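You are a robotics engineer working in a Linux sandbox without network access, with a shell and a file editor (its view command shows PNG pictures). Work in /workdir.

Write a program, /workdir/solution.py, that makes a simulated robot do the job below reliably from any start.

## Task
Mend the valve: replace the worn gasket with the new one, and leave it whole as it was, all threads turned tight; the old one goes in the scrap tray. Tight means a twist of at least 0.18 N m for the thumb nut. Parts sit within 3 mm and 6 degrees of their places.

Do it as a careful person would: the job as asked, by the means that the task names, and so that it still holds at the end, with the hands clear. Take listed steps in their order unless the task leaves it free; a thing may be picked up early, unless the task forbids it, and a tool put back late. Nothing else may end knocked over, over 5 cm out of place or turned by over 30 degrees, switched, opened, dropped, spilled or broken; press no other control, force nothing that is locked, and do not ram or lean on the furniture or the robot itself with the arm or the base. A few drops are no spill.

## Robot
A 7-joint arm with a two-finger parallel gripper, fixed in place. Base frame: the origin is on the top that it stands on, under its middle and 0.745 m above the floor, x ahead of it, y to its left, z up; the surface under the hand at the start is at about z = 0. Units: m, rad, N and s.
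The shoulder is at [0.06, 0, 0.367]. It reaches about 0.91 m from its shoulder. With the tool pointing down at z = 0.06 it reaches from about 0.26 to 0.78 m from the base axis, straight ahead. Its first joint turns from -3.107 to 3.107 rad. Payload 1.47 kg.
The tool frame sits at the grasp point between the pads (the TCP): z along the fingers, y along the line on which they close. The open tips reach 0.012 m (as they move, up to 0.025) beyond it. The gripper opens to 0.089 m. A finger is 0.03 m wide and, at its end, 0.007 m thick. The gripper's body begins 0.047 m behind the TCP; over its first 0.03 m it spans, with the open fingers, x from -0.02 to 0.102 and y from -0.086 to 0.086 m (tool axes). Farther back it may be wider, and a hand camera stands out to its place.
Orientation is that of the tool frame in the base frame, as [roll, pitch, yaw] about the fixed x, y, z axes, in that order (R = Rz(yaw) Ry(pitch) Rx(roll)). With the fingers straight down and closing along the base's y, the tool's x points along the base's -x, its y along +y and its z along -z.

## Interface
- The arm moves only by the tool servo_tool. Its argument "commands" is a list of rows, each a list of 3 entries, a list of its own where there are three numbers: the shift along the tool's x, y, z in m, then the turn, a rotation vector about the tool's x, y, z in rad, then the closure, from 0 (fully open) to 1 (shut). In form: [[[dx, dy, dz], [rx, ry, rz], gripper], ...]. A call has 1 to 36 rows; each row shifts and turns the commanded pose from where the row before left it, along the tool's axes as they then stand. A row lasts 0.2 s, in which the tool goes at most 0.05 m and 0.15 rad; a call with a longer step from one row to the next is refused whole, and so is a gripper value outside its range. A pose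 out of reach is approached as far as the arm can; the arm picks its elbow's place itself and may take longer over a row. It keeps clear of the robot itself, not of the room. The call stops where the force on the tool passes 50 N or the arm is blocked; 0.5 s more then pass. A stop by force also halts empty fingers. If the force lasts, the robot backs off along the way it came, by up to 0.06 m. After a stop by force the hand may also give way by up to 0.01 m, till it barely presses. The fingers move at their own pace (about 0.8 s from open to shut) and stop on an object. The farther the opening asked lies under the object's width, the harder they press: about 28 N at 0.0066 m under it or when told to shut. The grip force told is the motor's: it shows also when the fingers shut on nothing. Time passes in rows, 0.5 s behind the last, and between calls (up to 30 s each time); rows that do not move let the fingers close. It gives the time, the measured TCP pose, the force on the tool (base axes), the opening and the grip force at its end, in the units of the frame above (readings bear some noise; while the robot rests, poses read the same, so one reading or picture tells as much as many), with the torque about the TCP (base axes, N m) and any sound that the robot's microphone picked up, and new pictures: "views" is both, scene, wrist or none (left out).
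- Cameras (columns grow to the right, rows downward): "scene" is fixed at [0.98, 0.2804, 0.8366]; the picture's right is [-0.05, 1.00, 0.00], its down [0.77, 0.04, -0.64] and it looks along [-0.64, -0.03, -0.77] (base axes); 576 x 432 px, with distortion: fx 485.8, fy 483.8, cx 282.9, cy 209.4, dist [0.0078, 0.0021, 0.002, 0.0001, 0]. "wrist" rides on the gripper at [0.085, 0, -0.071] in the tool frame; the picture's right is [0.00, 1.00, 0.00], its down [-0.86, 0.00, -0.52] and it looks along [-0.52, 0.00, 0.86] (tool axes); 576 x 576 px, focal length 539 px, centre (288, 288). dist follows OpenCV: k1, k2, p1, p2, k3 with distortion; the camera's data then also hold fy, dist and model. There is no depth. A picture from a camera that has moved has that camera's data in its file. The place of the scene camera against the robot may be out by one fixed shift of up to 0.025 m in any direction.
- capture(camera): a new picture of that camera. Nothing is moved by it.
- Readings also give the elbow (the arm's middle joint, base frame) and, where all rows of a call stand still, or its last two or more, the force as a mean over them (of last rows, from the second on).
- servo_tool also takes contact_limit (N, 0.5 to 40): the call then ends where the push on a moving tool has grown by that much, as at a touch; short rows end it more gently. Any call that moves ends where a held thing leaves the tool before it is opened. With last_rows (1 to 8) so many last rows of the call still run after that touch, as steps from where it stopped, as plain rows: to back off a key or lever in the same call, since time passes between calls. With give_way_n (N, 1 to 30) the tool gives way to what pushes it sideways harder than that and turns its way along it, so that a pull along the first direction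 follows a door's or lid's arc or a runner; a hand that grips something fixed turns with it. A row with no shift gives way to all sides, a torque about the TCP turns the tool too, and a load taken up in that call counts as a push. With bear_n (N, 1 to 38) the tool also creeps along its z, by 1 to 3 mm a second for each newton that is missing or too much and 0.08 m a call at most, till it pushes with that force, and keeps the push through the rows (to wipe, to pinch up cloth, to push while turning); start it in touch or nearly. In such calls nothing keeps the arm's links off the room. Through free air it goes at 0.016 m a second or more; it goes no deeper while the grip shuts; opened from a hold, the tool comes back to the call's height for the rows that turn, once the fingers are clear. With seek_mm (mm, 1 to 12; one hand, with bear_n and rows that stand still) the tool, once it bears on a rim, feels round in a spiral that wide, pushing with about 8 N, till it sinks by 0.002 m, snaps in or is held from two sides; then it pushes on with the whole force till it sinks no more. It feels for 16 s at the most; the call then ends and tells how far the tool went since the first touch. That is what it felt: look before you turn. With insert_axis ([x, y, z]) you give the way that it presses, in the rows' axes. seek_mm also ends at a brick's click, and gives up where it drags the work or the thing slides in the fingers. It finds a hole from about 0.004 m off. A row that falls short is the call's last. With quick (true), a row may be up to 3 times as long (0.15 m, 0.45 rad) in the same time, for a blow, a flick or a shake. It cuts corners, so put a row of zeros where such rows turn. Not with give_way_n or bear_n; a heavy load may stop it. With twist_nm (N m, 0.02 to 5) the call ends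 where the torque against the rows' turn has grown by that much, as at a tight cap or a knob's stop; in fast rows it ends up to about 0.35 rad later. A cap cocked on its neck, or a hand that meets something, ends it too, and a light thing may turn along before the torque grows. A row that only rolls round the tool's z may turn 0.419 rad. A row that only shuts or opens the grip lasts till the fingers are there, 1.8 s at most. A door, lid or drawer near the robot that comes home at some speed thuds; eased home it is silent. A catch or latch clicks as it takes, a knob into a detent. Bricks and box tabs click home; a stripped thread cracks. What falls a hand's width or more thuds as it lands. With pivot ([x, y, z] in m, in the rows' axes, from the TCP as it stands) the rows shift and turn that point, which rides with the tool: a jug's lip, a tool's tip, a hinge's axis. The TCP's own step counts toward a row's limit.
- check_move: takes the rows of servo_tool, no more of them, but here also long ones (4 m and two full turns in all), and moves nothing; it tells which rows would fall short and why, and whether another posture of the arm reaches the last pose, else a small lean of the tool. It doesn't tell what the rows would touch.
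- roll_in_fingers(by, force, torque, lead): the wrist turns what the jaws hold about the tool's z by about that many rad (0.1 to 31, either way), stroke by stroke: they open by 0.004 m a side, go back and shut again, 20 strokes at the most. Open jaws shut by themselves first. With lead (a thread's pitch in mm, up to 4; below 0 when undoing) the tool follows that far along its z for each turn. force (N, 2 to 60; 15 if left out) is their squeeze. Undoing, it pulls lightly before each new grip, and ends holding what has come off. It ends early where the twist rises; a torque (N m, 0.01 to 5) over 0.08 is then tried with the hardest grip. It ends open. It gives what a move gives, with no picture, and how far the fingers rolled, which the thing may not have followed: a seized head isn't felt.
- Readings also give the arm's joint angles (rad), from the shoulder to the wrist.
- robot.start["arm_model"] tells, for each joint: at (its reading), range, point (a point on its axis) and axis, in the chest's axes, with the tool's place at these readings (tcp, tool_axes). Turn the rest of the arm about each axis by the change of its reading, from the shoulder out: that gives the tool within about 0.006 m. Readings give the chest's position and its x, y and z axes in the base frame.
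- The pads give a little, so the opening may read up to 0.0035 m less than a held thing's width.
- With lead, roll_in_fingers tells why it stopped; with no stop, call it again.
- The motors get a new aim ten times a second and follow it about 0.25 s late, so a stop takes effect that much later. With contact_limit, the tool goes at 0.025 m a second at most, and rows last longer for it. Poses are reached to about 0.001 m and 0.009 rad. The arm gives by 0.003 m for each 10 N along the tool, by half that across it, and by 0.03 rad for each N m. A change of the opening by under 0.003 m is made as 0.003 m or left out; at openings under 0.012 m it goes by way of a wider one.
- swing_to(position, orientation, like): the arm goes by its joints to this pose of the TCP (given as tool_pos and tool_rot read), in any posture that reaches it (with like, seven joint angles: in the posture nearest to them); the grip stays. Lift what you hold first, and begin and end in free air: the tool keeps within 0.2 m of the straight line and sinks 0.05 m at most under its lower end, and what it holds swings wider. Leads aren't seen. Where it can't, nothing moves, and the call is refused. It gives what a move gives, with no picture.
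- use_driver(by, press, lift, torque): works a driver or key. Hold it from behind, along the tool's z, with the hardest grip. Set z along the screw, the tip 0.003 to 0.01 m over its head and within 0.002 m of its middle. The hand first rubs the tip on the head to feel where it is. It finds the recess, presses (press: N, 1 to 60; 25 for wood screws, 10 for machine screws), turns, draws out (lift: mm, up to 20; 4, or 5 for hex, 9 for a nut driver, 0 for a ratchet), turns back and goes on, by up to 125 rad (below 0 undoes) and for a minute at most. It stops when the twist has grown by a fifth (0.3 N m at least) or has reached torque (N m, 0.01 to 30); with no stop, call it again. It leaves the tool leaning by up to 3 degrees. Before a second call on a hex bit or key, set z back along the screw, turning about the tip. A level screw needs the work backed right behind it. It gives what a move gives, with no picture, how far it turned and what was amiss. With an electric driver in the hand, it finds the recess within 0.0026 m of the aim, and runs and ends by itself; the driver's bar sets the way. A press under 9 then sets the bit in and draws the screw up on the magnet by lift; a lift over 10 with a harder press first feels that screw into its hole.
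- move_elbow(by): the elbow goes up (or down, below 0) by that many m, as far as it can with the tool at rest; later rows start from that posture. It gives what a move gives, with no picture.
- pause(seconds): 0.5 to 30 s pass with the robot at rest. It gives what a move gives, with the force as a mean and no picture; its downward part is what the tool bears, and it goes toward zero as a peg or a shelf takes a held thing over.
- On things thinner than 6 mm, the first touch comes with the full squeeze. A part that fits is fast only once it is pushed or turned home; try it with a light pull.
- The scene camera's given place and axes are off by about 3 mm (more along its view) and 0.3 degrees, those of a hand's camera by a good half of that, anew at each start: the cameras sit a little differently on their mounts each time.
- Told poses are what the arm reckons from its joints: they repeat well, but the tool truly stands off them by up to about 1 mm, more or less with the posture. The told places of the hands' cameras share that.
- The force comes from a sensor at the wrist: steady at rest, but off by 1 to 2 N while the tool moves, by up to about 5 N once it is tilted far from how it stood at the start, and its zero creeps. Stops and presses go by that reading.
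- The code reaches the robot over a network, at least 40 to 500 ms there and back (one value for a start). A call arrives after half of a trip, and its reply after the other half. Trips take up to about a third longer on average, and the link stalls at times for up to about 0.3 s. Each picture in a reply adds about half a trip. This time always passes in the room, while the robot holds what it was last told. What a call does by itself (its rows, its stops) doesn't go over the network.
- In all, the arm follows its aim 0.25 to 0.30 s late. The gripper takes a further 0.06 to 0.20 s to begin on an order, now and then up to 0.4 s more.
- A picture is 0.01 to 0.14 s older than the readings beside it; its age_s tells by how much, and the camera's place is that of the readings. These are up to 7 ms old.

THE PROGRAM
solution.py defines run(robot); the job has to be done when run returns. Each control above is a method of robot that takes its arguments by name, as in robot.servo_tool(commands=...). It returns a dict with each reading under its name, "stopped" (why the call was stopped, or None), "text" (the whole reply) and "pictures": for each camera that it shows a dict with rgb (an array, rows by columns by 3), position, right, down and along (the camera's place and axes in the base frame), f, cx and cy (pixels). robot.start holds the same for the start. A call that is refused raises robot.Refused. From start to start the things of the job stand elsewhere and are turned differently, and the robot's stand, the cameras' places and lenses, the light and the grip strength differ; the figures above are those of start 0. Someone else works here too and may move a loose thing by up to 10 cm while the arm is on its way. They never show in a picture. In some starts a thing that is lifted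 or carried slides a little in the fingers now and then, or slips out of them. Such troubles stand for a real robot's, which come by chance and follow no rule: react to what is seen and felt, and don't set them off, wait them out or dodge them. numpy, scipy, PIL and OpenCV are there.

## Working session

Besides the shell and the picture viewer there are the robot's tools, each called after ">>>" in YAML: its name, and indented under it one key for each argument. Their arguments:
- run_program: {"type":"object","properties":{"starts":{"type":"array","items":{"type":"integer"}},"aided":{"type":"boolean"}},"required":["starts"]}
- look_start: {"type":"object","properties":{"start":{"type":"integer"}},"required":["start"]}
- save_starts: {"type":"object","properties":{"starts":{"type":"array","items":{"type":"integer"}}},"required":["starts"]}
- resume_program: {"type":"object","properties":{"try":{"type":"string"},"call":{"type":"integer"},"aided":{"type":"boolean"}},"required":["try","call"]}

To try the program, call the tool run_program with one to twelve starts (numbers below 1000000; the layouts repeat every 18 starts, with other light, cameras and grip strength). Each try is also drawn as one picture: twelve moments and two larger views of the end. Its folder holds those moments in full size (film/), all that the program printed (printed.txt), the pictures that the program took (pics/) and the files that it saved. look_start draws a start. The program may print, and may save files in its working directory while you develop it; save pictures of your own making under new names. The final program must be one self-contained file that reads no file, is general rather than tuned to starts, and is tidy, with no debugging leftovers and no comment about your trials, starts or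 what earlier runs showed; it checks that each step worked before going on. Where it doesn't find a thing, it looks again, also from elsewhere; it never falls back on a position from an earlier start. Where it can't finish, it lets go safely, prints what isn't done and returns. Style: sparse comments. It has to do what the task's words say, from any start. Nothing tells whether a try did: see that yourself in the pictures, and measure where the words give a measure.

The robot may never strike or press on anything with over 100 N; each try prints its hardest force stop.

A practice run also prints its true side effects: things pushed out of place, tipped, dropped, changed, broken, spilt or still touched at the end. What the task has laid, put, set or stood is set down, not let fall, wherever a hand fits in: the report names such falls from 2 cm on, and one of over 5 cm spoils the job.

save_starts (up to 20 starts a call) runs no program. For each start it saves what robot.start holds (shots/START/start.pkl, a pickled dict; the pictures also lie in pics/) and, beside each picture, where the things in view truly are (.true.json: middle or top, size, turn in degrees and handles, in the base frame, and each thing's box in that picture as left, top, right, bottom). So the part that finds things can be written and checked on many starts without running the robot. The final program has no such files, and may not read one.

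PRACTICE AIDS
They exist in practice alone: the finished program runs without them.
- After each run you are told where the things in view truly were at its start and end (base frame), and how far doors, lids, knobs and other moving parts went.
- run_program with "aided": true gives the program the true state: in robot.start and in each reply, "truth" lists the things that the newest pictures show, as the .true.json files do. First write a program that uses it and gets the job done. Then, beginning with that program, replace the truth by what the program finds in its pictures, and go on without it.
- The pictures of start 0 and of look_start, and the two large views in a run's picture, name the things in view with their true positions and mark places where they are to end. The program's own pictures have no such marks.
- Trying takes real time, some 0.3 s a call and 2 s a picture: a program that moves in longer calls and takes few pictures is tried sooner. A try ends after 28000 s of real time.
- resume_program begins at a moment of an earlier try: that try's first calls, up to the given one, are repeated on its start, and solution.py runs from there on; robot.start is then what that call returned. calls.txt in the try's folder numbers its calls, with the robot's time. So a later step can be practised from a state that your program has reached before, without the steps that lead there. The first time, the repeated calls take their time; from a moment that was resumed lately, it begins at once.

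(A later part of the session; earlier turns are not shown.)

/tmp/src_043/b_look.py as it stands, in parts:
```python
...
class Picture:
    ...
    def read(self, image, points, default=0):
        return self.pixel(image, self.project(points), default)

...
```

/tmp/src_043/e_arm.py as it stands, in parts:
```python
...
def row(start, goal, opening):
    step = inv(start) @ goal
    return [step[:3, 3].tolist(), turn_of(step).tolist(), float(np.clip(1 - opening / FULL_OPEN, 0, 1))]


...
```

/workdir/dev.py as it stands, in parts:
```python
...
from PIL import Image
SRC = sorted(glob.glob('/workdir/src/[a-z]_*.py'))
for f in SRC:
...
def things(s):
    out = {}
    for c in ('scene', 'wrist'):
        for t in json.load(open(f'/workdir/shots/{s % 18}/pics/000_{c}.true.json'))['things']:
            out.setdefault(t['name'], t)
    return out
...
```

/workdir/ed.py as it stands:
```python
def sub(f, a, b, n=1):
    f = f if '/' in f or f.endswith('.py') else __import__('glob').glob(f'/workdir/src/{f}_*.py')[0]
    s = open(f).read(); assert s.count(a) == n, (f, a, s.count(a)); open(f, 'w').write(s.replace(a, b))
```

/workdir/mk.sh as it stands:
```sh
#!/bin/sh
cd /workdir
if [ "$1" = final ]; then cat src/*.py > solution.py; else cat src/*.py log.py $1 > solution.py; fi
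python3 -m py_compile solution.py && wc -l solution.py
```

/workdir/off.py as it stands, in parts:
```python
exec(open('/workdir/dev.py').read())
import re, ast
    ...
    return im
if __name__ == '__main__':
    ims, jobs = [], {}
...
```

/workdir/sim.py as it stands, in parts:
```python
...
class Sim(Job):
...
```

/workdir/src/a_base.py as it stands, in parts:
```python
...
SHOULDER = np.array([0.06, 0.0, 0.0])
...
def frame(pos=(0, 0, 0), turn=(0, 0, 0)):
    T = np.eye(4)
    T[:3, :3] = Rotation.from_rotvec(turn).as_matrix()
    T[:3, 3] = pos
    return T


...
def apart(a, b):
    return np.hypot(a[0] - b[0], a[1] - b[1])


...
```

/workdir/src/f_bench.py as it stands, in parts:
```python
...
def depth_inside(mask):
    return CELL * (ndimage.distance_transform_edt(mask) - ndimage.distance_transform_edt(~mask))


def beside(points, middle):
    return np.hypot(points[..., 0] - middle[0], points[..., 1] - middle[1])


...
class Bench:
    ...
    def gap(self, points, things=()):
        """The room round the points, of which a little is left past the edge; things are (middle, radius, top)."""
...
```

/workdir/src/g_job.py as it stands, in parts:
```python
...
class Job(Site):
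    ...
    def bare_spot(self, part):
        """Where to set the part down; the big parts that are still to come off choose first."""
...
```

View /workdir/pics/m.png

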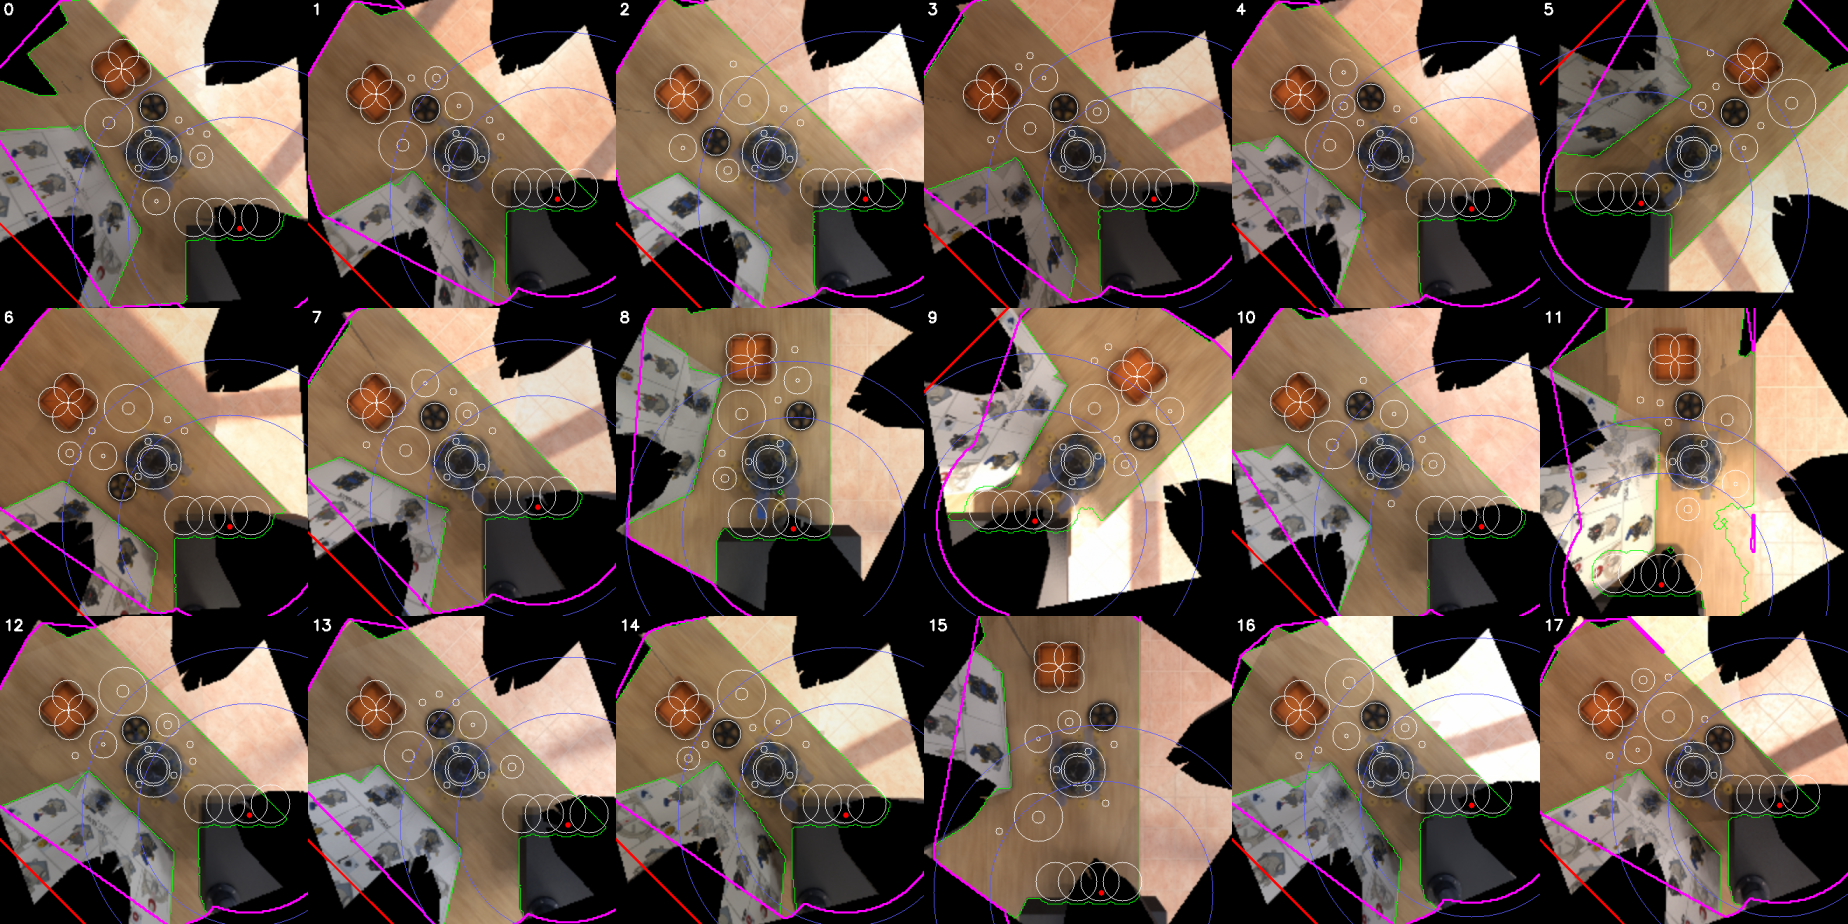

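```bash
cd /workdir && python3 - <<'E'
from ed import sub
sub('f', "depth_inside(hull | past | (beside(self.grid, SHOULDER) < 0.35))", "depth_inside(hull | ndimage.binary_dilation(past, iterations=10) | (beside(self.grid, SHOULDER) < 0.35))")
E
python3 off.py; cat > /tmp/q.py <<'E'
import sys
src = open('/workdir/sim.py').read().split("if __name__")[0]
dev = open('/workdir/dev.py').read()
if len(sys.argv) > 1: dev = dev.replace('/workdir/src/', sys.argv[1] + '/')
exec(src.replace("exec(open('/workdir/dev.py').read())", dev))
for k in range(18):
    j = Sim(k); row = []
    for part in (j.handle, *j.nuts, j.lid, j.rotor):
        spot = j.bare_spot(part)
        room = j.bench.gap(spot[None], j.things(part))[0] - max(part.radius, part.hold.opening / 2 + 0.012)
        part.pose, part.habit = frame(spot), part.hold.frames[0]
        row.append('%.2f/%2.0f' % (apart(spot, SHOULDER), room * 1000))
    print('%2d' % k, ' '.join(row))
E
python3 /tmp/q.py /tmp/src_042 > /tmp/a.txt & python3 /tmp/q.py > /tmp/b.txt; wait; paste /tmp/a.txt /tmp/b.txt
```

```text
 0 0.30/21 0.44/25 0.38/20 0.49/ 7 0.60/ 3 0.29/30	 0 0.29/28 0.39/22 0.45/12 0.36/ 8 0.60/ 3 0.31/20
 1 0.63/30 0.37/25 0.29/27 0.56/15 0.58/15 0.48/18	 1 0.61/25 0.37/25 0.30/21 0.68/ 8 0.58/15 0.48/18
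 2 0.50/18 0.68/50 0.44/36 0.36/25 0.56/22 0.68/21	 2 0.50/18 0.44/36 0.36/25 0.68/50 0.56/22 0.68/21
 3 0.57/20 0.39/17 0.67/22 0.65/17 0.60/ 8 0.49/24	 3 0.37/23 0.68/17 0.62/25 0.68/12 0.51/ 4 0.58/29
 4 0.59/ 9 0.45/20 0.50/11 0.38/25 0.56/14 0.67/26	 4 0.59/ 9 0.45/20 0.50/11 0.38/25 0.56/14 0.67/26
 5 0.41/27 0.51/22 0.50/12 0.62/25 0.65/11 0.42/30	 5 0.41/27 0.51/22 0.50/12 0.59/29 0.65/11 0.42/30
 6 0.63/31 0.60/14 0.44/27 0.68/40 0.56/21 0.52/28	 6 0.63/31 0.60/14 0.44/27 0.38/25 0.56/21 0.52/28
 7 0.42/24 0.66/23 0.52/25 0.32/25 0.51/12 0.60/26	 7 0.42/24 0.65/19 0.32/25 0.51/21 0.51/12 0.60/25
 8 0.30/28 0.46/17 0.64/32 0.67/14 0.45/ 9 0.53/27	 8 0.30/28 0.46/17 0.64/32 0.37/17 0.45/ 9 0.53/27
 9 0.38/28 0.41/16 0.64/29 0.58/23 0.45/10 0.62/29	 9 0.38/28 0.41/16 0.61/27 0.67/27 0.45/10 0.62/29
10 0.52/22 0.33/20 0.39/27 0.68/ 9 0.61/11 0.28/20	10 0.28/28 0.33/20 0.38/22 0.67/10 0.61/11 0.51/23
11 0.65/23 0.45/26 0.52/29 0.68/26 0.64/ 4 0.28/23	11 0.29/29 0.58/15 0.65/26 0.66/27 0.64/ 4 0.45/20
12 0.44/21 0.66/25 0.28/24 0.35/19 0.63/ 8 0.58/28	12 0.44/21 0.66/25 0.33/27 0.28/12 0.63/ 8 0.58/28
13 0.68/22 0.50/25 0.38/27 0.56/15 0.62/ 8 0.28/20	13 0.29/38 0.66/29 0.68/21 0.59/16 0.62/ 8 0.49/15
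14 0.60/22 0.29/27 0.46/15 0.68/ 6 0.57/15 0.41/23	14 0.60/22 0.46/15 0.29/27 0.56/ 4 0.57/15 0.41/23
15 0.30/30 0.67/24 0.53/28 0.43/70 0.35/32 0.62/25	15 0.62/30 0.53/24 0.32/25 0.43/70 0.35/32 0.59/28
16 0.37/21 0.58/23 0.66/28 0.28/11 0.62/ 8 0.51/25	16 0.37/21 0.58/23 0.64/25 0.28/11 0.62/ 8 0.51/25
17 0.55/37 0.41/10 0.63/23 0.47/ 7 0.51/21 0.67/28	17 0.66/36 0.41/10 0.63/23 0.61/17 0.51/21 0.54/25
```

```bash
cd /workdir && cat drop.py stress.py > x.py; echo "_N = dict(handle=6, lid=0, rotor=0, worn=0)" >> x.py; ./mk.sh x.py
```

```text
1743 solution.py
```

>>> run_program:
  starts: [68,62,69,71,72,77]
  aided: true

```text
start 68: the program ran to its end; ended at 1644 s after 608 calls; force stops 0; side effects: none; picture: runs/044_start68/film.png
truly, at the start (base frame, m): new gasket middle [0.35, 0.426, 0.005], turned 151.0 degrees; valve rotor middle [0.223, 0.272, 0.106], turned 45.0 degrees; valve lid middle [0.213, 0.282, 0.1], turned 45.0 degrees; thumb nut middle [0.169, 0.326, 0.095], turned 45.0 degrees; thumb nut middle [0.203, 0.199, 0.096], turned 45.0 degrees; thumb nut middle [0.296, 0.292, 0.096], turned 45.0 degrees; valve handle middle [0.223, 0.272, 0.145], turned 45.0 degrees; valve scrap top [0.435, 0.576, 0.004], turned 45.0 degrees
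truly, at the end (base frame, m): new gasket middle [0.35, 0.426, 0.005], turned 151.0 degrees; valve rotor middle [0.223, 0.273, 0.106], turned 45.0 degrees; valve lid middle [0.213, 0.282, 0.1], turned 45.0 degrees; thumb nut middle [0.169, 0.326, 0.095], turned 45.0 degrees; thumb nut middle [0.203, 0.199, 0.096], turned 45.0 degrees; thumb nut middle [0.296, 0.292, 0.096], turned 45.0 degrees; valve handle middle [0.223, 0.272, 0.146], turned 45.0 degrees; valve scrap top [0.435, 0.576, 0.004], turned 45.0 degrees; leaflet middle [-0.003, 0.435, 0.133], turned 44.0 degrees
596 1644.0 END cpu 270 {'FIND': 15, 'UNTWIST': 3, 'BLOCKED': 3, 'CRAMPED': 2, 'slipped': 6, 'TURNOVER': 8}
handle0:0/0/0/0 handle1:0 handle2:179/104/0 handle3:0 handle4: handle5:0/102/104/179/180/0

start 62: the program ran to its end; ended at 1933 s after 536 calls; force stops 0; side effects: none; picture: runs/044_start62/film.png
truly, at the start (base frame, m): new gasket middle [0.463, -0.026, 0.005], turned 171.0 degrees; valve rotor middle [0.3, 0.085, 0.106], turned 0.0 degrees; valve lid middle [0.3, 0.099, 0.1], turned 0.0 degrees; thumb nut middle [0.3, 0.161, 0.095], turned 0.0 degrees; thumb nut middle [0.234, 0.047, 0.096], turned 0.0 degrees; thumb nut middle [0.366, 0.047, 0.096], turned 0.0 degrees; valve handle middle [0.3, 0.085, 0.145], turned 0.0 degrees; valve scrap top [0.665, 0.15, 0.004], turned 0.0 degrees
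truly, at the end (base frame, m): new gasket middle [0.463, -0.026, 0.005], turned 171.0 degrees; valve rotor middle [0.3, 0.085, 0.106], turned 0.0 degrees; valve lid middle [0.3, 0.099, 0.1], turned 0.0 degrees; thumb nut middle [0.3, 0.161, 0.095], turned 0.0 degrees; thumb nut middle [0.234, 0.047, 0.096], turned 0.0 degrees; thumb nut middle [0.366, 0.047, 0.096], turned 0.0 degrees; valve handle middle [0.162, 0.106, 0.018], turned 159.0 degrees; valve scrap top [0.665, 0.15, 0.004], turned 0.0 degrees; leaflet middle [0.421, 0.4, 0.133], turned -14.0 degrees
532 1932.6 END cpu 373 {'FIND': 21, 'UNTWIST': 21, 'BLOCKED': 4, 'CRAMPED': 35, 'slipped': 2, 'TURNOVER': 19}
handle0:0 handle1:179/178/179/178/179/180/179/179 FAIL

start 69: the program ran to its end; ended at 2169 s after 736 calls; force stops 0; side effects: none; picture: runs/044_start69/film.png
truly, at the start (base frame, m): new gasket middle [0.687, -0.006, 0.005], turned -159.0 degrees; valve lid middle [0.5, 0.099, 0.1], turned 0.0 degrees; thumb nut middle [0.5, 0.161, 0.095], turned 0.0 degrees; thumb nut middle [0.434, 0.047, 0.096], turned 0.0 degrees; thumb nut middle [0.566, 0.047, 0.096], turned 0.0 degrees; valve handle middle [0.5, 0.085, 0.145], turned 0.0 degrees; valve scrap top [0.865, 0.15, 0.004], turned 0.0 degrees
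truly, at the end (base frame, m): new gasket middle [0.687, -0.006, 0.005], turned -159.0 degrees; valve lid middle [0.5, 0.099, 0.1], turned 0.0 degrees; thumb nut middle [0.5, 0.161, 0.095], turned 0.0 degrees; thumb nut middle [0.434, 0.047, 0.096], turned 0.0 degrees; thumb nut middle [0.566, 0.047, 0.096], turned 0.0 degrees; valve handle middle [0.5, 0.085, 0.146], turned 0.0 degrees; valve scrap top [0.866, 0.15, 0.004], turned 0.0 degrees; leaflet middle [0.632, 0.429, 0.133], turned 6.0 degrees
723 2168.8 END cpu 346 {'FIND': 19, 'UNTWIST': 11, 'BLOCKED': 3, 'CRAMPED': 11, 'slipped': 6, 'TURNOVER': 13, 'REFUSED': 1}
handle0:179/107/107/0 handle1:180/180/179/101/101/0 handle2:92/0 handle3:178/0 handle4:103/104/104/0 handle5:0

start 71: the program ran to its end; ended at 1109 s after 461 calls; force stops 0; side effects: none; picture: runs/044_start71/film.png
truly, at the start (base frame, m): new gasket middle [0.294, 0.215, 0.005], turned -46.0 degrees; valve rotor middle [0.187, 0.308, 0.106], turned 45.0 degrees; valve lid middle [0.178, 0.317, 0.1], turned 45.0 degrees; thumb nut middle [0.134, 0.361, 0.095], turned 45.0 degrees; thumb nut middle [0.168, 0.234, 0.096], turned 45.0 degrees; thumb nut middle [0.261, 0.327, 0.096], turned 45.0 degrees; valve handle middle [0.187, 0.308, 0.145], turned 45.0 degrees; valve scrap top [0.4, 0.612, 0.004], turned 45.0 degrees; leaflet middle [-0.03, 0.428, 0.133], turned 43.0 degrees
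truly, at the end (base frame, m): new gasket middle [0.294, 0.215, 0.005], turned -46.0 degrees; valve rotor middle [0.188, 0.307, 0.106], turned 45.0 degrees; valve lid middle [0.178, 0.317, 0.1], turned 45.0 degrees; thumb nut middle [0.134, 0.361, 0.095], turned 45.0 degrees; thumb nut middle [0.168, 0.234, 0.096], turned 45.0 degrees; thumb nut middle [0.261, 0.327, 0.096], turned 45.0 degrees; valve handle middle [0.188, 0.308, 0.146], turned -135.0 degrees; valve scrap top [0.401, 0.613, 0.004], turned 45.0 degrees; leaflet middle [-0.03, 0.428, 0.133], turned 43.0 degrees
449 1108.6 END cpu 204 {'FIND': 11, 'UNTWIST': 2, 'CRAMPED': 3, 'slipped': 6, 'TURNOVER': 5}
handle0: handle1:0/104/105/179/0 handle2:0 handle3:178/178/0 handle4: handle5:0/0

start 72: the program ran to its end; ended at 1556 s after 567 calls; force stops 0; side effects: none; picture: runs/044_start72/film.png
truly, at the start (base frame, m): new gasket middle [0.493, 0.31, 0.005], turned -9.0 degrees; valve rotor middle [0.329, 0.308, 0.106], turned 45.0 degrees; valve lid middle [0.319, 0.317, 0.1], turned 45.0 degrees; thumb nut middle [0.275, 0.361, 0.095], turned 45.0 degrees; thumb nut middle [0.309, 0.234, 0.096], turned 45.0 degrees; thumb nut middle [0.402, 0.327, 0.096], turned 45.0 degrees; valve handle middle [0.329, 0.308, 0.145], turned 45.0 degrees; valve scrap top [0.626, 0.421, 0.004], turned -52.0 degrees; leaflet middle [0.194, 0.542, 0.133], turned 30.0 degrees
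truly, at the end (base frame, m): new gasket middle [0.493, 0.31, 0.005], turned -9.0 degrees; valve lid middle [0.319, 0.317, 0.1], turned 45.0 degrees; thumb nut middle [0.275, 0.361, 0.095], turned 45.0 degrees; thumb nut middle [0.309, 0.234, 0.096], turned 45.0 degrees; thumb nut middle [0.402, 0.327, 0.096], turned 45.0 degrees; valve handle middle [0.329, 0.308, 0.146], turned -135.0 degrees; valve scrap top [0.626, 0.421, 0.004], turned -52.0 degrees; leaflet middle [0.194, 0.542, 0.133], turned 30.0 degrees; scrap tray middle [0.626, 0.421, 0.011], turned -52.0 degrees
555 1556.4 END cpu 266 {'FIND': 15, 'UNTWIST': 8, 'CRAMPED': 2, 'slipped': 6, 'TURNOVER': 8}
handle0:105/0 handle1:0 handle2: handle3:0/0/0/178/37/0 handle4: handle5:0/0/0/0/0/0

start 77: the program ran to its end; ended at 1086 s after 433 calls; force stops 0; side effects: none; picture: runs/044_start77/film.png
truly, at the start (base frame, m): new gasket middle [0.383, -0.334, 0.005], turned 57.0 degrees; valve rotor middle [0.237, -0.187, 0.106], turned -45.0 degrees; valve lid middle [0.247, -0.178, 0.1], turned -45.0 degrees; thumb nut middle [0.291, -0.134, 0.095], turned -45.0 degrees; thumb nut middle [0.163, -0.168, 0.096], turned -45.0 degrees; thumb nut middle [0.257, -0.261, 0.096], turned -45.0 degrees; valve handle middle [0.237, -0.187, 0.145], turned -45.0 degrees; valve scrap top [0.541, -0.4, 0.004], turned -45.0 degrees
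truly, at the end (base frame, m): new gasket middle [0.383, -0.334, 0.005], turned 57.0 degrees; valve rotor middle [0.236, -0.187, 0.106], turned -45.0 degrees; valve lid middle [0.247, -0.178, 0.1], turned -45.0 degrees; thumb nut middle [0.291, -0.134, 0.095], turned -45.0 degrees; thumb nut middle [0.163, -0.168, 0.096], turned -45.0 degrees; thumb nut middle [0.257, -0.261, 0.096], turned -45.0 degrees; valve handle middle [0.237, -0.188, 0.146], turned -45.0 degrees; valve scrap top [0.544, -0.403, 0.004], turned -45.0 degrees; leaflet middle [0.444, 0.062, 0.133], turned -48.0 degrees
423 1085.8 END cpu 195 {'FIND': 10, 'UNTWIST': 2, 'BLOCKED': 2, 'slipped': 5, 'TURNOVER': 6}
handle0: handle1:0/179/104/104/0 handle2:105/104/0 handle3:0 handle4: handle5:0
```

```bash
cd /workdir && cp -r src /tmp/src_044
G='reach \|turned\|found\|RAISE\|TURNOVER\|CYCLE\|put '
awk '/CYCLE handle 3/{p=1} p' runs/044_start72/log.txt | grep "$G" | cut -c1-170 | grep -v TURNOVER | head -48; echo =====;  awk '/CYCLE handle 0/{p=1} /CYCLE handle 1/{p=0} p' runs/044_start68/log.txt | grep "$G" | cut -c1-170 | head -30
```

```text
168  472.2 CYCLE handle 3
168  472.2   reach handle [ 0.49  0.29  0.03 -0.49 -0.    0.   -0.  ] awk 0.41
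178  486.8 RAISE LOST it slipped out of the fingers
192  513.4   found #55 [0.96] [317.6, 135.2, 0.0] [0.0, -0.0, 0.2] lean 0 | true [0.318, 0.136, 0.018] yaw 0.0 tilt 0 err [-0.4, -0.8, -0.5] dyaw 0.2
192  513.4   reach handle [ 0.48  0.29  0.03 -0.48  0.    0.   -0.  ] awk 0.41
197  538.1 RAISE LOST the handle is not where it was
212  566.4   found #61 [0.0, 0.0, 0.0] [249.0, 165.6, 0.0] [0.0, -0.0, 5.7] lean 0 | true [0.249, 0.166, 0.018] yaw 5.0 tilt 0 err [0.0, -0.4, -0.5] dyaw 0.7
212  566.4   reach handle [ 0.7   0.25  0.03  0.97  0.    0.87 -0.  ] awk 0.92
219  617.6 RAISE CRAMPED a pose is out of reach
224  637.3 RAISE CRAMPED a pose is out of reach
239  664.2   found #65 [0.94] [248.9, 165.0, 0.0] [0.0, -0.0, 5.3] lean 0 | true [0.249, 0.166, 0.018] yaw 5.0 tilt 0 err [-0.1, -1.0, -0.5] dyaw 0.3
239  664.2   reach handle [ 0.72  0.25  0.03 -0.63  0.   -0.    0.  ] awk 2.49
256  724.8 RAISE LOST it slipped out of the fingers
270  750.9   found #74 [0.0, 0.0] [341.4, 133.2, 36.2] [1.6, -0.3, 10.9] lean 178 | true [0.342, 0.133, 0.018] yaw 173.0 tilt 180 err [-0.6, -0.3, 0.7] dyaw -162.1
270  750.9   reach handle [ 0.39  0.34  0.03 -0.51 -0.03 -0.52  0.01] awk 0.45
285  802.7   turned [317.3, 125.6, 37.2] [0.9, -56.0, 138.9] lean 78 hand [ 0.46  0.29  0.07 -1.16  0.    1.26 -0.  ]
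297  829.6   found #81 [0.0, 0.0] [276.5, 143.5, 8.4] [14.2, 31.4, 123.4] lean 37 | true [0.275, 0.154, 0.022] yaw -52.0 tilt 35 err [-0.2, -0.1, 0.4] dyaw 175.4
297  829.6   reach handle [ 0.55  0.27  0.06 -1.61 -0.25  0.08 -0.01] awk 0.16
316  902.6   turned [319.5, 136.4, 1.4] [0.5, 1.2, 139.7] lean 1 hand [ 0.37  0.31  0.04 -1.07  0.   -0.48 -0.  ]
328  928.2   found #88 [0.95] [318.3, 136.4, 0.0] [0.0, -0.0, 140.4] lean 0 | true [0.319, 0.137, 0.018] yaw -39.0 tilt 0 err [-0.7, -0.6, -0.5] dyaw 179.4
328  928.2   reach handle [ 0.49  0.29  0.03  1.97  0.   -0.    0.  ] awk 1.38
343  976.9   put [328.9, 308.3, 129.4] [0.1, 0.2, 45.0] home [328.8, 308.1, 128.4] [0.1, 0.2, 45.0] q [0.232, 0.12, 0.613, 2.463, -0.127, 0.588, 0.168]
346  979.9 CYCLE handle 4
346  979.9   reach handle [ 0.85  0.41  0.16 -0.07  0.   -0.   -0.  ] awk 0.01
361 1009.8   put [319.1, 137.9, 1.1] [-0.1, 0.1, 0.1] home [328.8, 308.1, 128.4] [0.1, 0.2, 45.0] q [0.283, 0.363, 0.031, 2.772, -0.723, 0.016, 1.033]
364 1012.9 CYCLE handle 5
364 1012.9   reach handle [ 0.49  0.29  0.03 -0.48 -0.   -0.    0.  ] awk 0.39
374 1027.6 RAISE LOST it slipped out of the fingers
388 1054.4   found #107 [0.95] [318.7, 137.0, 0.0] [0.0, -0.0, 0.2] lean 0 | true [0.319, 0.137, 0.018] yaw -180.0 tilt 0 err [-0.3, 0.0, -0.5] dyaw -179.8
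388 1054.4   reach handle [ 0.49  0.29  0.03 -0.48  0.    0.   -0.  ] awk 0.39
400 1094.0 RAISE LOST it slipped out of the fingers
416 1124.5   found #116 [0.17, 0.0] [332.8, 183.2, 0.0] [0.0, -0.0, 12.6] lean 0 | true [0.333, 0.184, 0.018] yaw -167.0 tilt 0 err [-0.2, -0.8, -0.5] dyaw 179.6
416 1124.5   reach handle [ 0.57  0.33  0.03 -1.92  0.   -0.    0.  ] awk 0.23
437 1204.5   turned [320.6, 136.7, 1.1] [-3.9, -0.1, 50.2] lean 4 hand [ 0.46  0.3   0.04 -1.16  0.    0.06 -0.  ]
449 1229.2   found #123 [0.98] [320.4, 135.9, 0.0] [0.0, -0.0, 50.4] lean 0 | true [0.321, 0.136, 0.018] yaw -129.0 tilt 0 err [-0.6, -0.1, -0.5] dyaw 179.4
449 1229.2   reach handle [0.47 0.29 0.03 1.98 0.   0.35 0.  ] awk 0.21
463 1277.8   turned [318.9, 137.5, -0.4] [0.7, -0.3, 50.9] lean 1 hand [0.48 0.29 0.03 1.96 0.   0.36 0.  ]
475 1303.7   found #130 [0.98] [318.0, 136.9, 0.0] [0.0, -0.0, 50.0] lean 0 | true [0.318, 0.137, 0.018] yaw -129.0 tilt 0 err [0.0, -0.1, -0.5] dyaw 179.0
475 1303.7   reach handle [ 0.48  0.29  0.03  1.96  0.    0.35 -0.  ] awk 0.20
489 1353.6   turned [319.4, 136.6, 0.1] [-2.8, 0.4, 50.2] lean 3 hand [ 0.48  0.29  0.04  1.96 -0.    0.3  -0.  ]
501 1379.4   found #137 [0.98] [319.5, 136.9, 0.0] [0.0, -0.0, 49.6] lean 0 | true [0.32, 0.137, 0.018] yaw -130.0 tilt 0 err [-0.5, -0.1, -0.5] dyaw 179.6
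501 1379.4   reach handle [0.48 0.29 0.03 1.96 0.   0.35 0.  ] awk 0.30
516 1435.2   turned [316.5, 139.1, -0.4] [-3.5, 0.2, -129.6] lean 4 hand [ 0.46  0.3   0.04 -1.16 -0.    0.12 -0.  ]
528 1461.2   found #144 [0.99] [321.1, 138.9, 0.0] [0.0, -0.0, -126.6] lean 0 | true [0.321, 0.139, 0.018] yaw 54.0 tilt 0 err [0.1, -0.1, -0.5] dyaw 179.4
528 1461.2   reach handle [ 0.49  0.3   0.03 -2.7   0.   -0.    0.  ] awk 1.98
549 1548.8   put [329.2, 308.2, 129.6] [0.2, 0.4, 44.7] home [328.8, 308.1, 128.4] [0.1, 0.2, 45.0] q [0.899, 0.099, -0.047, 2.459, 0.019, 0.583, 0.058]
=====
 23   69.5 CYCLE handle 0
 26   80.6   reach handle [ 1.03  0.32  0.16 -0.25  0.    0.   -0.  ] awk 0.23
 38  110.3 RAISE LOST it slipped out of the fingers
 52  144.0   found #16 [0.26, 0.0] [263.2, 536.0, 0.0] [0.0, -0.0, 95.3] lean 0 | true [0.263, 0.537, 0.018] yaw 95.0 tilt 0 err [0.2, -1.0, -0.5] dyaw 0.3
 55  164.7   reach handle [ 1.21  0.57  0.03  0.45 -0.    0.   -0.  ] awk 0.83
 60  184.3 RAISE BLOCKED the arm was stopped on its way
 74  218.4   found #22 [0.96] [263.0, 536.1, 0.0] [0.0, -0.0, 95.2] lean 0 | true [0.263, 0.537, 0.018] yaw 95.0 tilt 0 err [0.0, -0.9, -0.5] dyaw 0.2
 78  237.9 TURNOVER handle
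 79  237.9   reach handle [1.23 0.6  0.04 0.43 0.   0.   0.  ] awk 0.11
 92  274.7 RAISE BLOCKED the handle would not go down on the bench
144  353.6 RAISE BLOCKED the handle would not go into its place
159  391.0   found #42 [0.96] [264.3, 531.6, 0.0] [0.0, -0.0, 95.8] lean 0 | true [0.264, 0.532, 0.018] yaw 96.0 tilt 0 err [0.3, -0.4, -0.5] dyaw -0.2
162  409.9 TURNOVER handle
162  409.9   reach handle [ 1.23  0.6   0.04  0.44  0.    0.   -0.  ] awk 0.07
177  452.6   turned [277.4, 646.8, 3.2] [0.0, -13.4, 140.3] lean 14 hand [ 1.27  0.69  0.05  1.17 -0.    0.24 -0.  ]
188  476.4   found #50 [0.96] [275.2, 647.7, 0.0] [0.0, -0.0, 138.7] lean 0 | true [0.275, 0.648, 0.018] yaw 139.0 tilt 0 err [0.2, -0.3, -0.5] dyaw -0.3
```

```bash
cd /workdir && G='reach \|turned\|found\|RAISE\|CYCLE\|put \|hand handle'
awk '/CYCLE handle 1/{p=1} p' runs/044_start62/log.txt | grep "$G" | cut -c1-230 | head -24; echo =====;  awk '/CYCLE handle 0/{p=1} /CYCLE handle 2/{p=0} p' runs/044_start69/log.txt | grep "$G" | cut -c1-200 | head -60
```

```text
 70  211.6 CYCLE handle 1
 70  211.6   reach handle [ 0.94  0.3   0.03  0.46  0.   -0.   -0.  ] awk 0.28
 78  225.1   hand handle #26 [0.74, 0.74] chg [-0.1, -0.3, 0.2] [0.1, 0.1, -0.1] w 0.0299 27.2 | true [0.239, 0.246, 0.018] yaw 80.0 tilt 0 err [0.5, -1.4, -0.4] dyaw -0.1
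 81  233.0 RAISE LOST it slipped out of the fingers
 94  262.3   found #29 [0.13, 0.0] [161.1, 106.4, 35.1] [1.2, -0.3, 5.3] lean 179 | true [0.162, 0.106, 0.018] yaw 159.0 tilt 180 err [-0.9, -0.0, -0.3] dyaw -153.7
 94  262.3   reach handle [ 0.85  0.16  0.05  0.35 -0.   -0.72  0.  ] awk 5.37
 96  291.9 RAISE CRAMPED a pose is out of reach
101  313.0 RAISE CRAMPED a pose is out of reach
115  348.4   found #33 [0.8] [161.0, 105.4, 35.5] [-1.5, -0.7, -70.7] lean 178 | true [0.162, 0.106, 0.018] yaw 159.0 tilt 180 err [-0.7, -0.2, -0.0] dyaw 130.3
115  348.4   reach handle [ 0.62  0.16  0.03 -0.98  0.03  0.01  0.  ] awk 4.94
117  373.3 RAISE CRAMPED a pose is out of reach
122  396.8 RAISE CRAMPED a pose is out of reach
136  430.0   found #37 [0.79] [161.0, 105.4, 35.8] [-0.7, -0.6, -106.5] lean 179 | true [0.162, 0.106, 0.018] yaw 159.0 tilt 180 err [-0.8, -0.4, 0.3] dyaw 94.5
136  430.0   reach handle [ 0.82  0.15  0.05  0.39 -0.01 -0.69  0.  ] awk 5.78
139  454.5 RAISE CRAMPED a pose is out of reach
144  477.6 RAISE CRAMPED a pose is out of reach
159  514.2   found #41 [0.8] [160.3, 104.8, 34.5] [-1.9, -0.7, -59.4] lean 178 | true [0.162, 0.106, 0.018] yaw 159.0 tilt 180 err [-1.3, -0.8, -1.0] dyaw 141.6
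159  514.2   reach handle [ 0.62  0.16  0.03  2.16 -0.03  0.34 -0.01] awk 4.73
172  578.5 RAISE BLOCKED the fingers would not go round the handle
186  615.6   found #47 [0.82] [161.3, 105.7, 35.6] [-1.0, -0.7, -89.4] lean 179 | true [0.162, 0.106, 0.018] yaw 159.0 tilt 180 err [-0.4, -0.1, 0.1] dyaw 111.6
186  615.6   reach handle [ 0.56  0.17  0.03 -0.91  0.02 -0.16 -0.  ] awk 6.19
189  639.6 RAISE CRAMPED a pose is out of reach
204  699.4 RAISE BLOCKED the fingers would not go round the handle
218  733.7   found #53 [0.83] [161.6, 106.0, 36.1] [-0.2, -0.4, -156.5] lean 180 | true [0.162, 0.106, 0.018] yaw 159.0 tilt 180 err [-0.2, 0.0, 0.6] dyaw 44.5
=====
 24   77.5 CYCLE handle 0
 28   91.4   reach handle [ 0.19  0.45  0.16 -0.19  0.    0.   -0.  ] awk 0.02
 36  112.3   hand handle #13 [0.77, 0.83] chg [-0.1, -0.2, 0.4] [0.1, 0.3, 0.3] w 0.03 27.2 | true [0.5, 0.085, 0.145] yaw 0.0 tilt 0 err [0.5, -0.5, 0.9] dyaw 0.1
 40  121.8 RAISE LOST it slipped out of the fingers
 56  155.6   found #16 [0.0, 0.0] [723.8, 180.3, 35.4] [0.6, -0.0, -0.6] lean 179 | true [0.724, 0.181, 0.018] yaw 178.0 tilt 180 err [-0.2, -0.9, -0.1] dyaw -178.6
 56  155.6   reach handle [ 0.24  0.68  0.05 -1.84  0.   -0.69 -0.  ] awk 0.92
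 64  194.6   hand handle #22 [0.65, 0.73] chg [0.1, -0.9, 1.3] [-0.3, -0.0, -0.0] w 0.03 27.9 | true [0.725, 0.18, 0.018] yaw 178.0 tilt 180 err [-0.0, 2.0, -1.1] dyaw 176.3
 71  222.4   turned [327.0, 19.5, 15.1] [57.0, -0.0, 29.8] lean 84 hand [ 0.12  0.26  0.03 -1.17 -0.    0.96  0.  ]
 83  250.7   found #23 [0.91] [326.7, 17.3, 20.3] [54.7, -1.1, 30.3] lean 107 | true [0.336, 0.003, 0.015] yaw -151.0 tilt 106 err [-1.2, -0.3, 0.2] dyaw -178.7
 83  250.7   reach handle [-0.04  0.28  0.02 -1.03  0.02 -0.47 -0.  ] awk 0.50
 97  312.4   hand handle #29 [0.81, 0.83] chg [-0.5, -0.6, -0.5] [-0.6, -0.7, -0.5] w 0.0842 27.1 | true [0.335, 0.003, 0.015] yaw -151.0 tilt 105 err [-0.8, 0.8, 0.2] dyaw 179.6
101  327.8 RAISE BLOCKED the handle would not go down on the bench
105  334.7   hand handle #30 [0.93, 0.93] chg [-0.0, 0.0, 0.4] [-0.4, 0.1, -0.2] w 0.0842 27.2 | true [0.335, 0.003, 0.041] yaw -151.0 tilt 105 err [-0.5, 0.3, -0.3] dyaw 179.5
107  341.0   put [326.9, 18.6, 20.7] [55.0, -0.4, 28.4] home [500.4, 84.6, 128.4] [0.1, 0.4, 0.1] q [-1.073, 1.134, 0.939, 2.087, 2.379, -0.77, -1.726]
121  372.8   found #31 [0.97] [326.0, 17.7, 19.7] [54.8, -0.6, 29.4] lean 107 | true [0.335, 0.003, 0.015] yaw -151.0 tilt 106 err [-1.0, 0.0, -0.4] dyaw -179.6
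121  372.8   reach handle [-0.04  0.28  0.02 -1.03  0.01 -0.47 -0.  ] awk 0.50
125  406.5 RAISE CRAMPED a pose is out of reach
135  437.8   hand handle #37 [0.8, 0.81] chg [0.6, -0.3, -0.6] [-0.6, -0.5, -0.2] w 0.0842 27.3 | true [0.336, 0.004, 0.015] yaw -151.0 tilt 106 err [-0.8, 0.5, 0.5] dyaw 179.2
143  466.6   turned [214.4, 386.6, 3.9] [20.3, -0.3, -150.3] lean 21 hand [1.19 0.42 0.04 0.91 0.   1.02 0.  ]
153  490.3   found #38 [0.93] [219.6, 374.8, 0.0] [0.0, -0.0, -156.0] lean 0 | true [0.22, 0.375, 0.018] yaw 24.0 tilt 0 err [-0.4, -0.2, -0.5] dyaw 180.0
153  490.3   reach handle [ 1.17  0.41  0.03 -0.75  0.    0.   -0.  ] awk 0.07
154  507.1 RAISE CRAMPED a pose is out of reach
155  508.1 RAISE CRAMPED a pose is out of reach
167  541.9   hand handle #44 [0.64, 0.7] chg [-0.6, 0.4, 0.6] [-0.1, -0.3, -0.2] w 0.03 28.3 | true [0.22, 0.375, 0.018] yaw 24.0 tilt 0 err [-0.2, -0.2, -0.2] dyaw 180.0
171  549.4   hand handle #45 [0.5, 0.66] chg [-0.0, 0.2, -0.2] [0.5, 1.8, -0.0] w 0.03 27.9 | true [0.21, 0.395, 0.028] yaw 60.0 tilt 0 err [0.4, -1.0, 0.4] dyaw 180.0
173  553.9   put [210.7, 394.9, 0.5] [-0.0, -0.0, -120.1] home [500.4, 84.6, 128.4] [0.1, 0.4, 0.1] q [1.073, 0.534, 0.105, 2.358, -0.147, 0.281, 0.257]
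176  557.2 CYCLE handle 1
176  557.2   reach handle [ 1.21  0.42  0.03  2.99 -0.    0.   -0.  ] awk 2.27
184  575.4   hand handle #49 [0.79, 0.78] chg [0.2, -0.4, 0.6] [-0.0, -0.3, 0.3] w 0.03 27.6 | true [0.21, 0.395, 0.018] yaw 61.0 tilt 0 err [0.4, 0.4, 0.2] dyaw 179.7
187  582.9 RAISE LOST it slipped out of the fingers
203  621.7   found #52 [0.2, 0.0] [165.4, 313.4, 34.1] [-0.1, -0.1, 120.3] lean 180 
203  621.7   reach handle [ 1.23  0.37  0.03 -0.18 -0.   -0.35  0.  ] awk 0.14
211  654.3   hand handle #58 [0.49, 0.74] chg [1.4, -2.3, -1.6] [-0.4, -17.0, -1.5] w 0.0221 27.9 | true [0.166, 0.314, 0.018] yaw -120.0 tilt 180 err [2.6, 0.5, 1.6] dyaw -175.7
215  670.2 RAISE BLOCKED the handle would not go down on the bench
219  681.0   hand handle #59 [0.68, 0.7] chg [0.2, -0.0, 0.0] [0.1, -0.3, 0.0] w 0.0221 27.8 | true [0.166, 0.314, 0.038] yaw -120.0 tilt 180 err [2.9, 0.4, 1.9] dyaw -176.7
221  686.5   put [166.1, 309.9, 36.3] [0.6, 16.9, 66.0] home [500.4, 84.6, 128.4] [0.1, 0.4, 0.1] q [0.77, 0.613, 0.398, 2.244, -0.295, 0.709, 0.351]
235  715.8   found #60 [0.93] [164.9, 313.1, 34.2] [-0.1, 0.2, -1.9] lean 180 | true [0.165, 0.314, 0.018] yaw -120.0 tilt 180 err [-0.1, -0.9, -1.3] dyaw 118.1
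235  715.8   reach handle [ 1.23  0.37  0.03 -0.17 -0.   -0.35  0.  ] awk 0.02
243  748.5   hand handle #66 [0.64, 0.67] chg [1.1, -0.3, -0.5] [-0.1, -0.1, -0.4] w 0.0221 28.0 | true [0.165, 0.314, 0.018] yaw -120.0 tilt 180 err [-1.5, -3.2, -0.6] dyaw 176.4
249  768.3   turned [223.7, 371.0, 36.8] [-0.3, 56.6, 119.5] lean 81 hand [ 1.15  0.4   0.08  0.95 -0.    1.38  0.  ]
259  793.4   found #67 [0.0, 0.0] [293.5, 351.8, 35.0] [0.2, -0.7, 63.4] lean 179 | true [0.294, 0.352, 0.018] yaw 103.0 tilt 180 err [-0.5, -0.5, -0.5] dyaw -39.6
259  793.4   reach handle [ 1.    0.42  0.04 -0.77 -0.01  0.87 -0.  ] awk 0.08
260  813.3 RAISE CRAMPED a pose is out of reach
261  815.2 RAISE CRAMPED a pose is out of reach
272  845.9   hand handle #73 [0.86, 0.84] chg [0.9, -0.2, 0.2] [-0.0, -0.1, -0.1] w 0.03 27.7 | true [0.294, 0.352, 0.018] yaw 103.0 tilt 180 err [-0.4, -0.4, -0.7] dyaw -31.5
278  866.1   turned [225.4, 421.4, 21.7] [56.5, 0.1, 9.9] lean 99 hand [ 1.21  0.46  0.03  0.54  0.   -0.54 -0.  ]
288  890.4   found #74 [0.84] [224.5, 419.3, 17.3] [56.2, -0.4, 11.9] lean 101 | true [0.228, 0.404, 0.015] yaw -169.0 tilt 106 err [-0.1, -1.5, -1.1] dyaw -179.1
288  890.4   reach handle [ 1.16  0.43  0.03  0.61 -0.01  0.89 -0.  ] awk 0.06
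302  957.2   hand handle #80 [0.49, 0.6] chg [0.1, -0.1, -0.1] [7.8, -0.3, -0.8] w 0.0842 28.2 | true [0.229, 0.404, 0.015] yaw -169.0 tilt 105 err [0.2, -0.5, -3.1] dyaw 179.5
305  967.2 RAISE BLOCKED the arm was stopped on its way
308  972.9   hand handle #81 [0.61, 0.6] chg [0.0, 0.0, -0.1] [0.1, 0.2, 0.1] w 0.0842 27.7 | true [0.229, 0.404, 0.036] yaw -169.0 tilt 105 err [0.6, -0.2, -3.6] dyaw -179.9
310  978.6   put [226.9, 420.2, 17.7] [54.1, 0.3, 10.7] home [500.4, 84.6, 128.4] [0.1, 0.4, 0.1] q [0.115, 1.119, 0.466, 2.52, -0.747, -0.728, -0.827]
322 1005.7   found #82 [0.8] [225.5, 420.1, 17.6] [56.2, -0.7, 12.3] lean 101 | true [0.229, 0.404, 0.015] yaw -169.0 tilt 106 err [-0.0, -0.7, -0.7] dyaw -178.7
322 1005.7   reach handle [ 1.16  0.43  0.03  0.61 -0.01  0.89 -0.01] awk 0.06
330 1038.9   hand handle #88 [0.5, 0.58] chg [0.0, 0.2, -0.4] [0.1, -0.1, -0.1] w 0.0842 28.1 | true [0.229, 0.405, 0.015] yaw -169.0 tilt 106 err [1.1, -1.2, -0.2] dyaw -179.3
336 1056.1   turned [199.0, 392.2, 5.1] [15.5, 0.3, 9.8] lean 16 hand [ 1.24  0.42  0.03  0.51  0.   -0.6  -0.  ]
346 1079.8   found #89 [0.87] [195.8, 400.5, 0.0] [0.0, -0.0, 11.4] lean 0 | true [0.196, 0.401, 0.018] yaw -168.0 tilt 0 err [-0.2, -0.5, -0.5] dyaw 179.4
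346 1079.8   reach handle [ 1.24  0.42  0.03 -1.05  0.    0.   -0.  ] awk 0.10
354 1112.7   hand handle #95 [0.68, 0.8] chg [-5.7, -0.1, -2.1] [-0.4, 5.2, -0.9] w 0.03 28.2 | true [0.195, 0.402, 0.018] yaw -168.0 tilt 0 err [-3.1, -1.1, -2.2] dyaw 178.8
359 1125.5   hand handle #96 [0.66, 0.83] chg [5.5, 0.4, 2.8] [0.2, -5.0, 1.0] w 0.03 28.4 | true [0.504, 0.085, 0.177] yaw -179.0 tilt 5 err [0.5, -0.7, 0.5] dyaw -179.8
```

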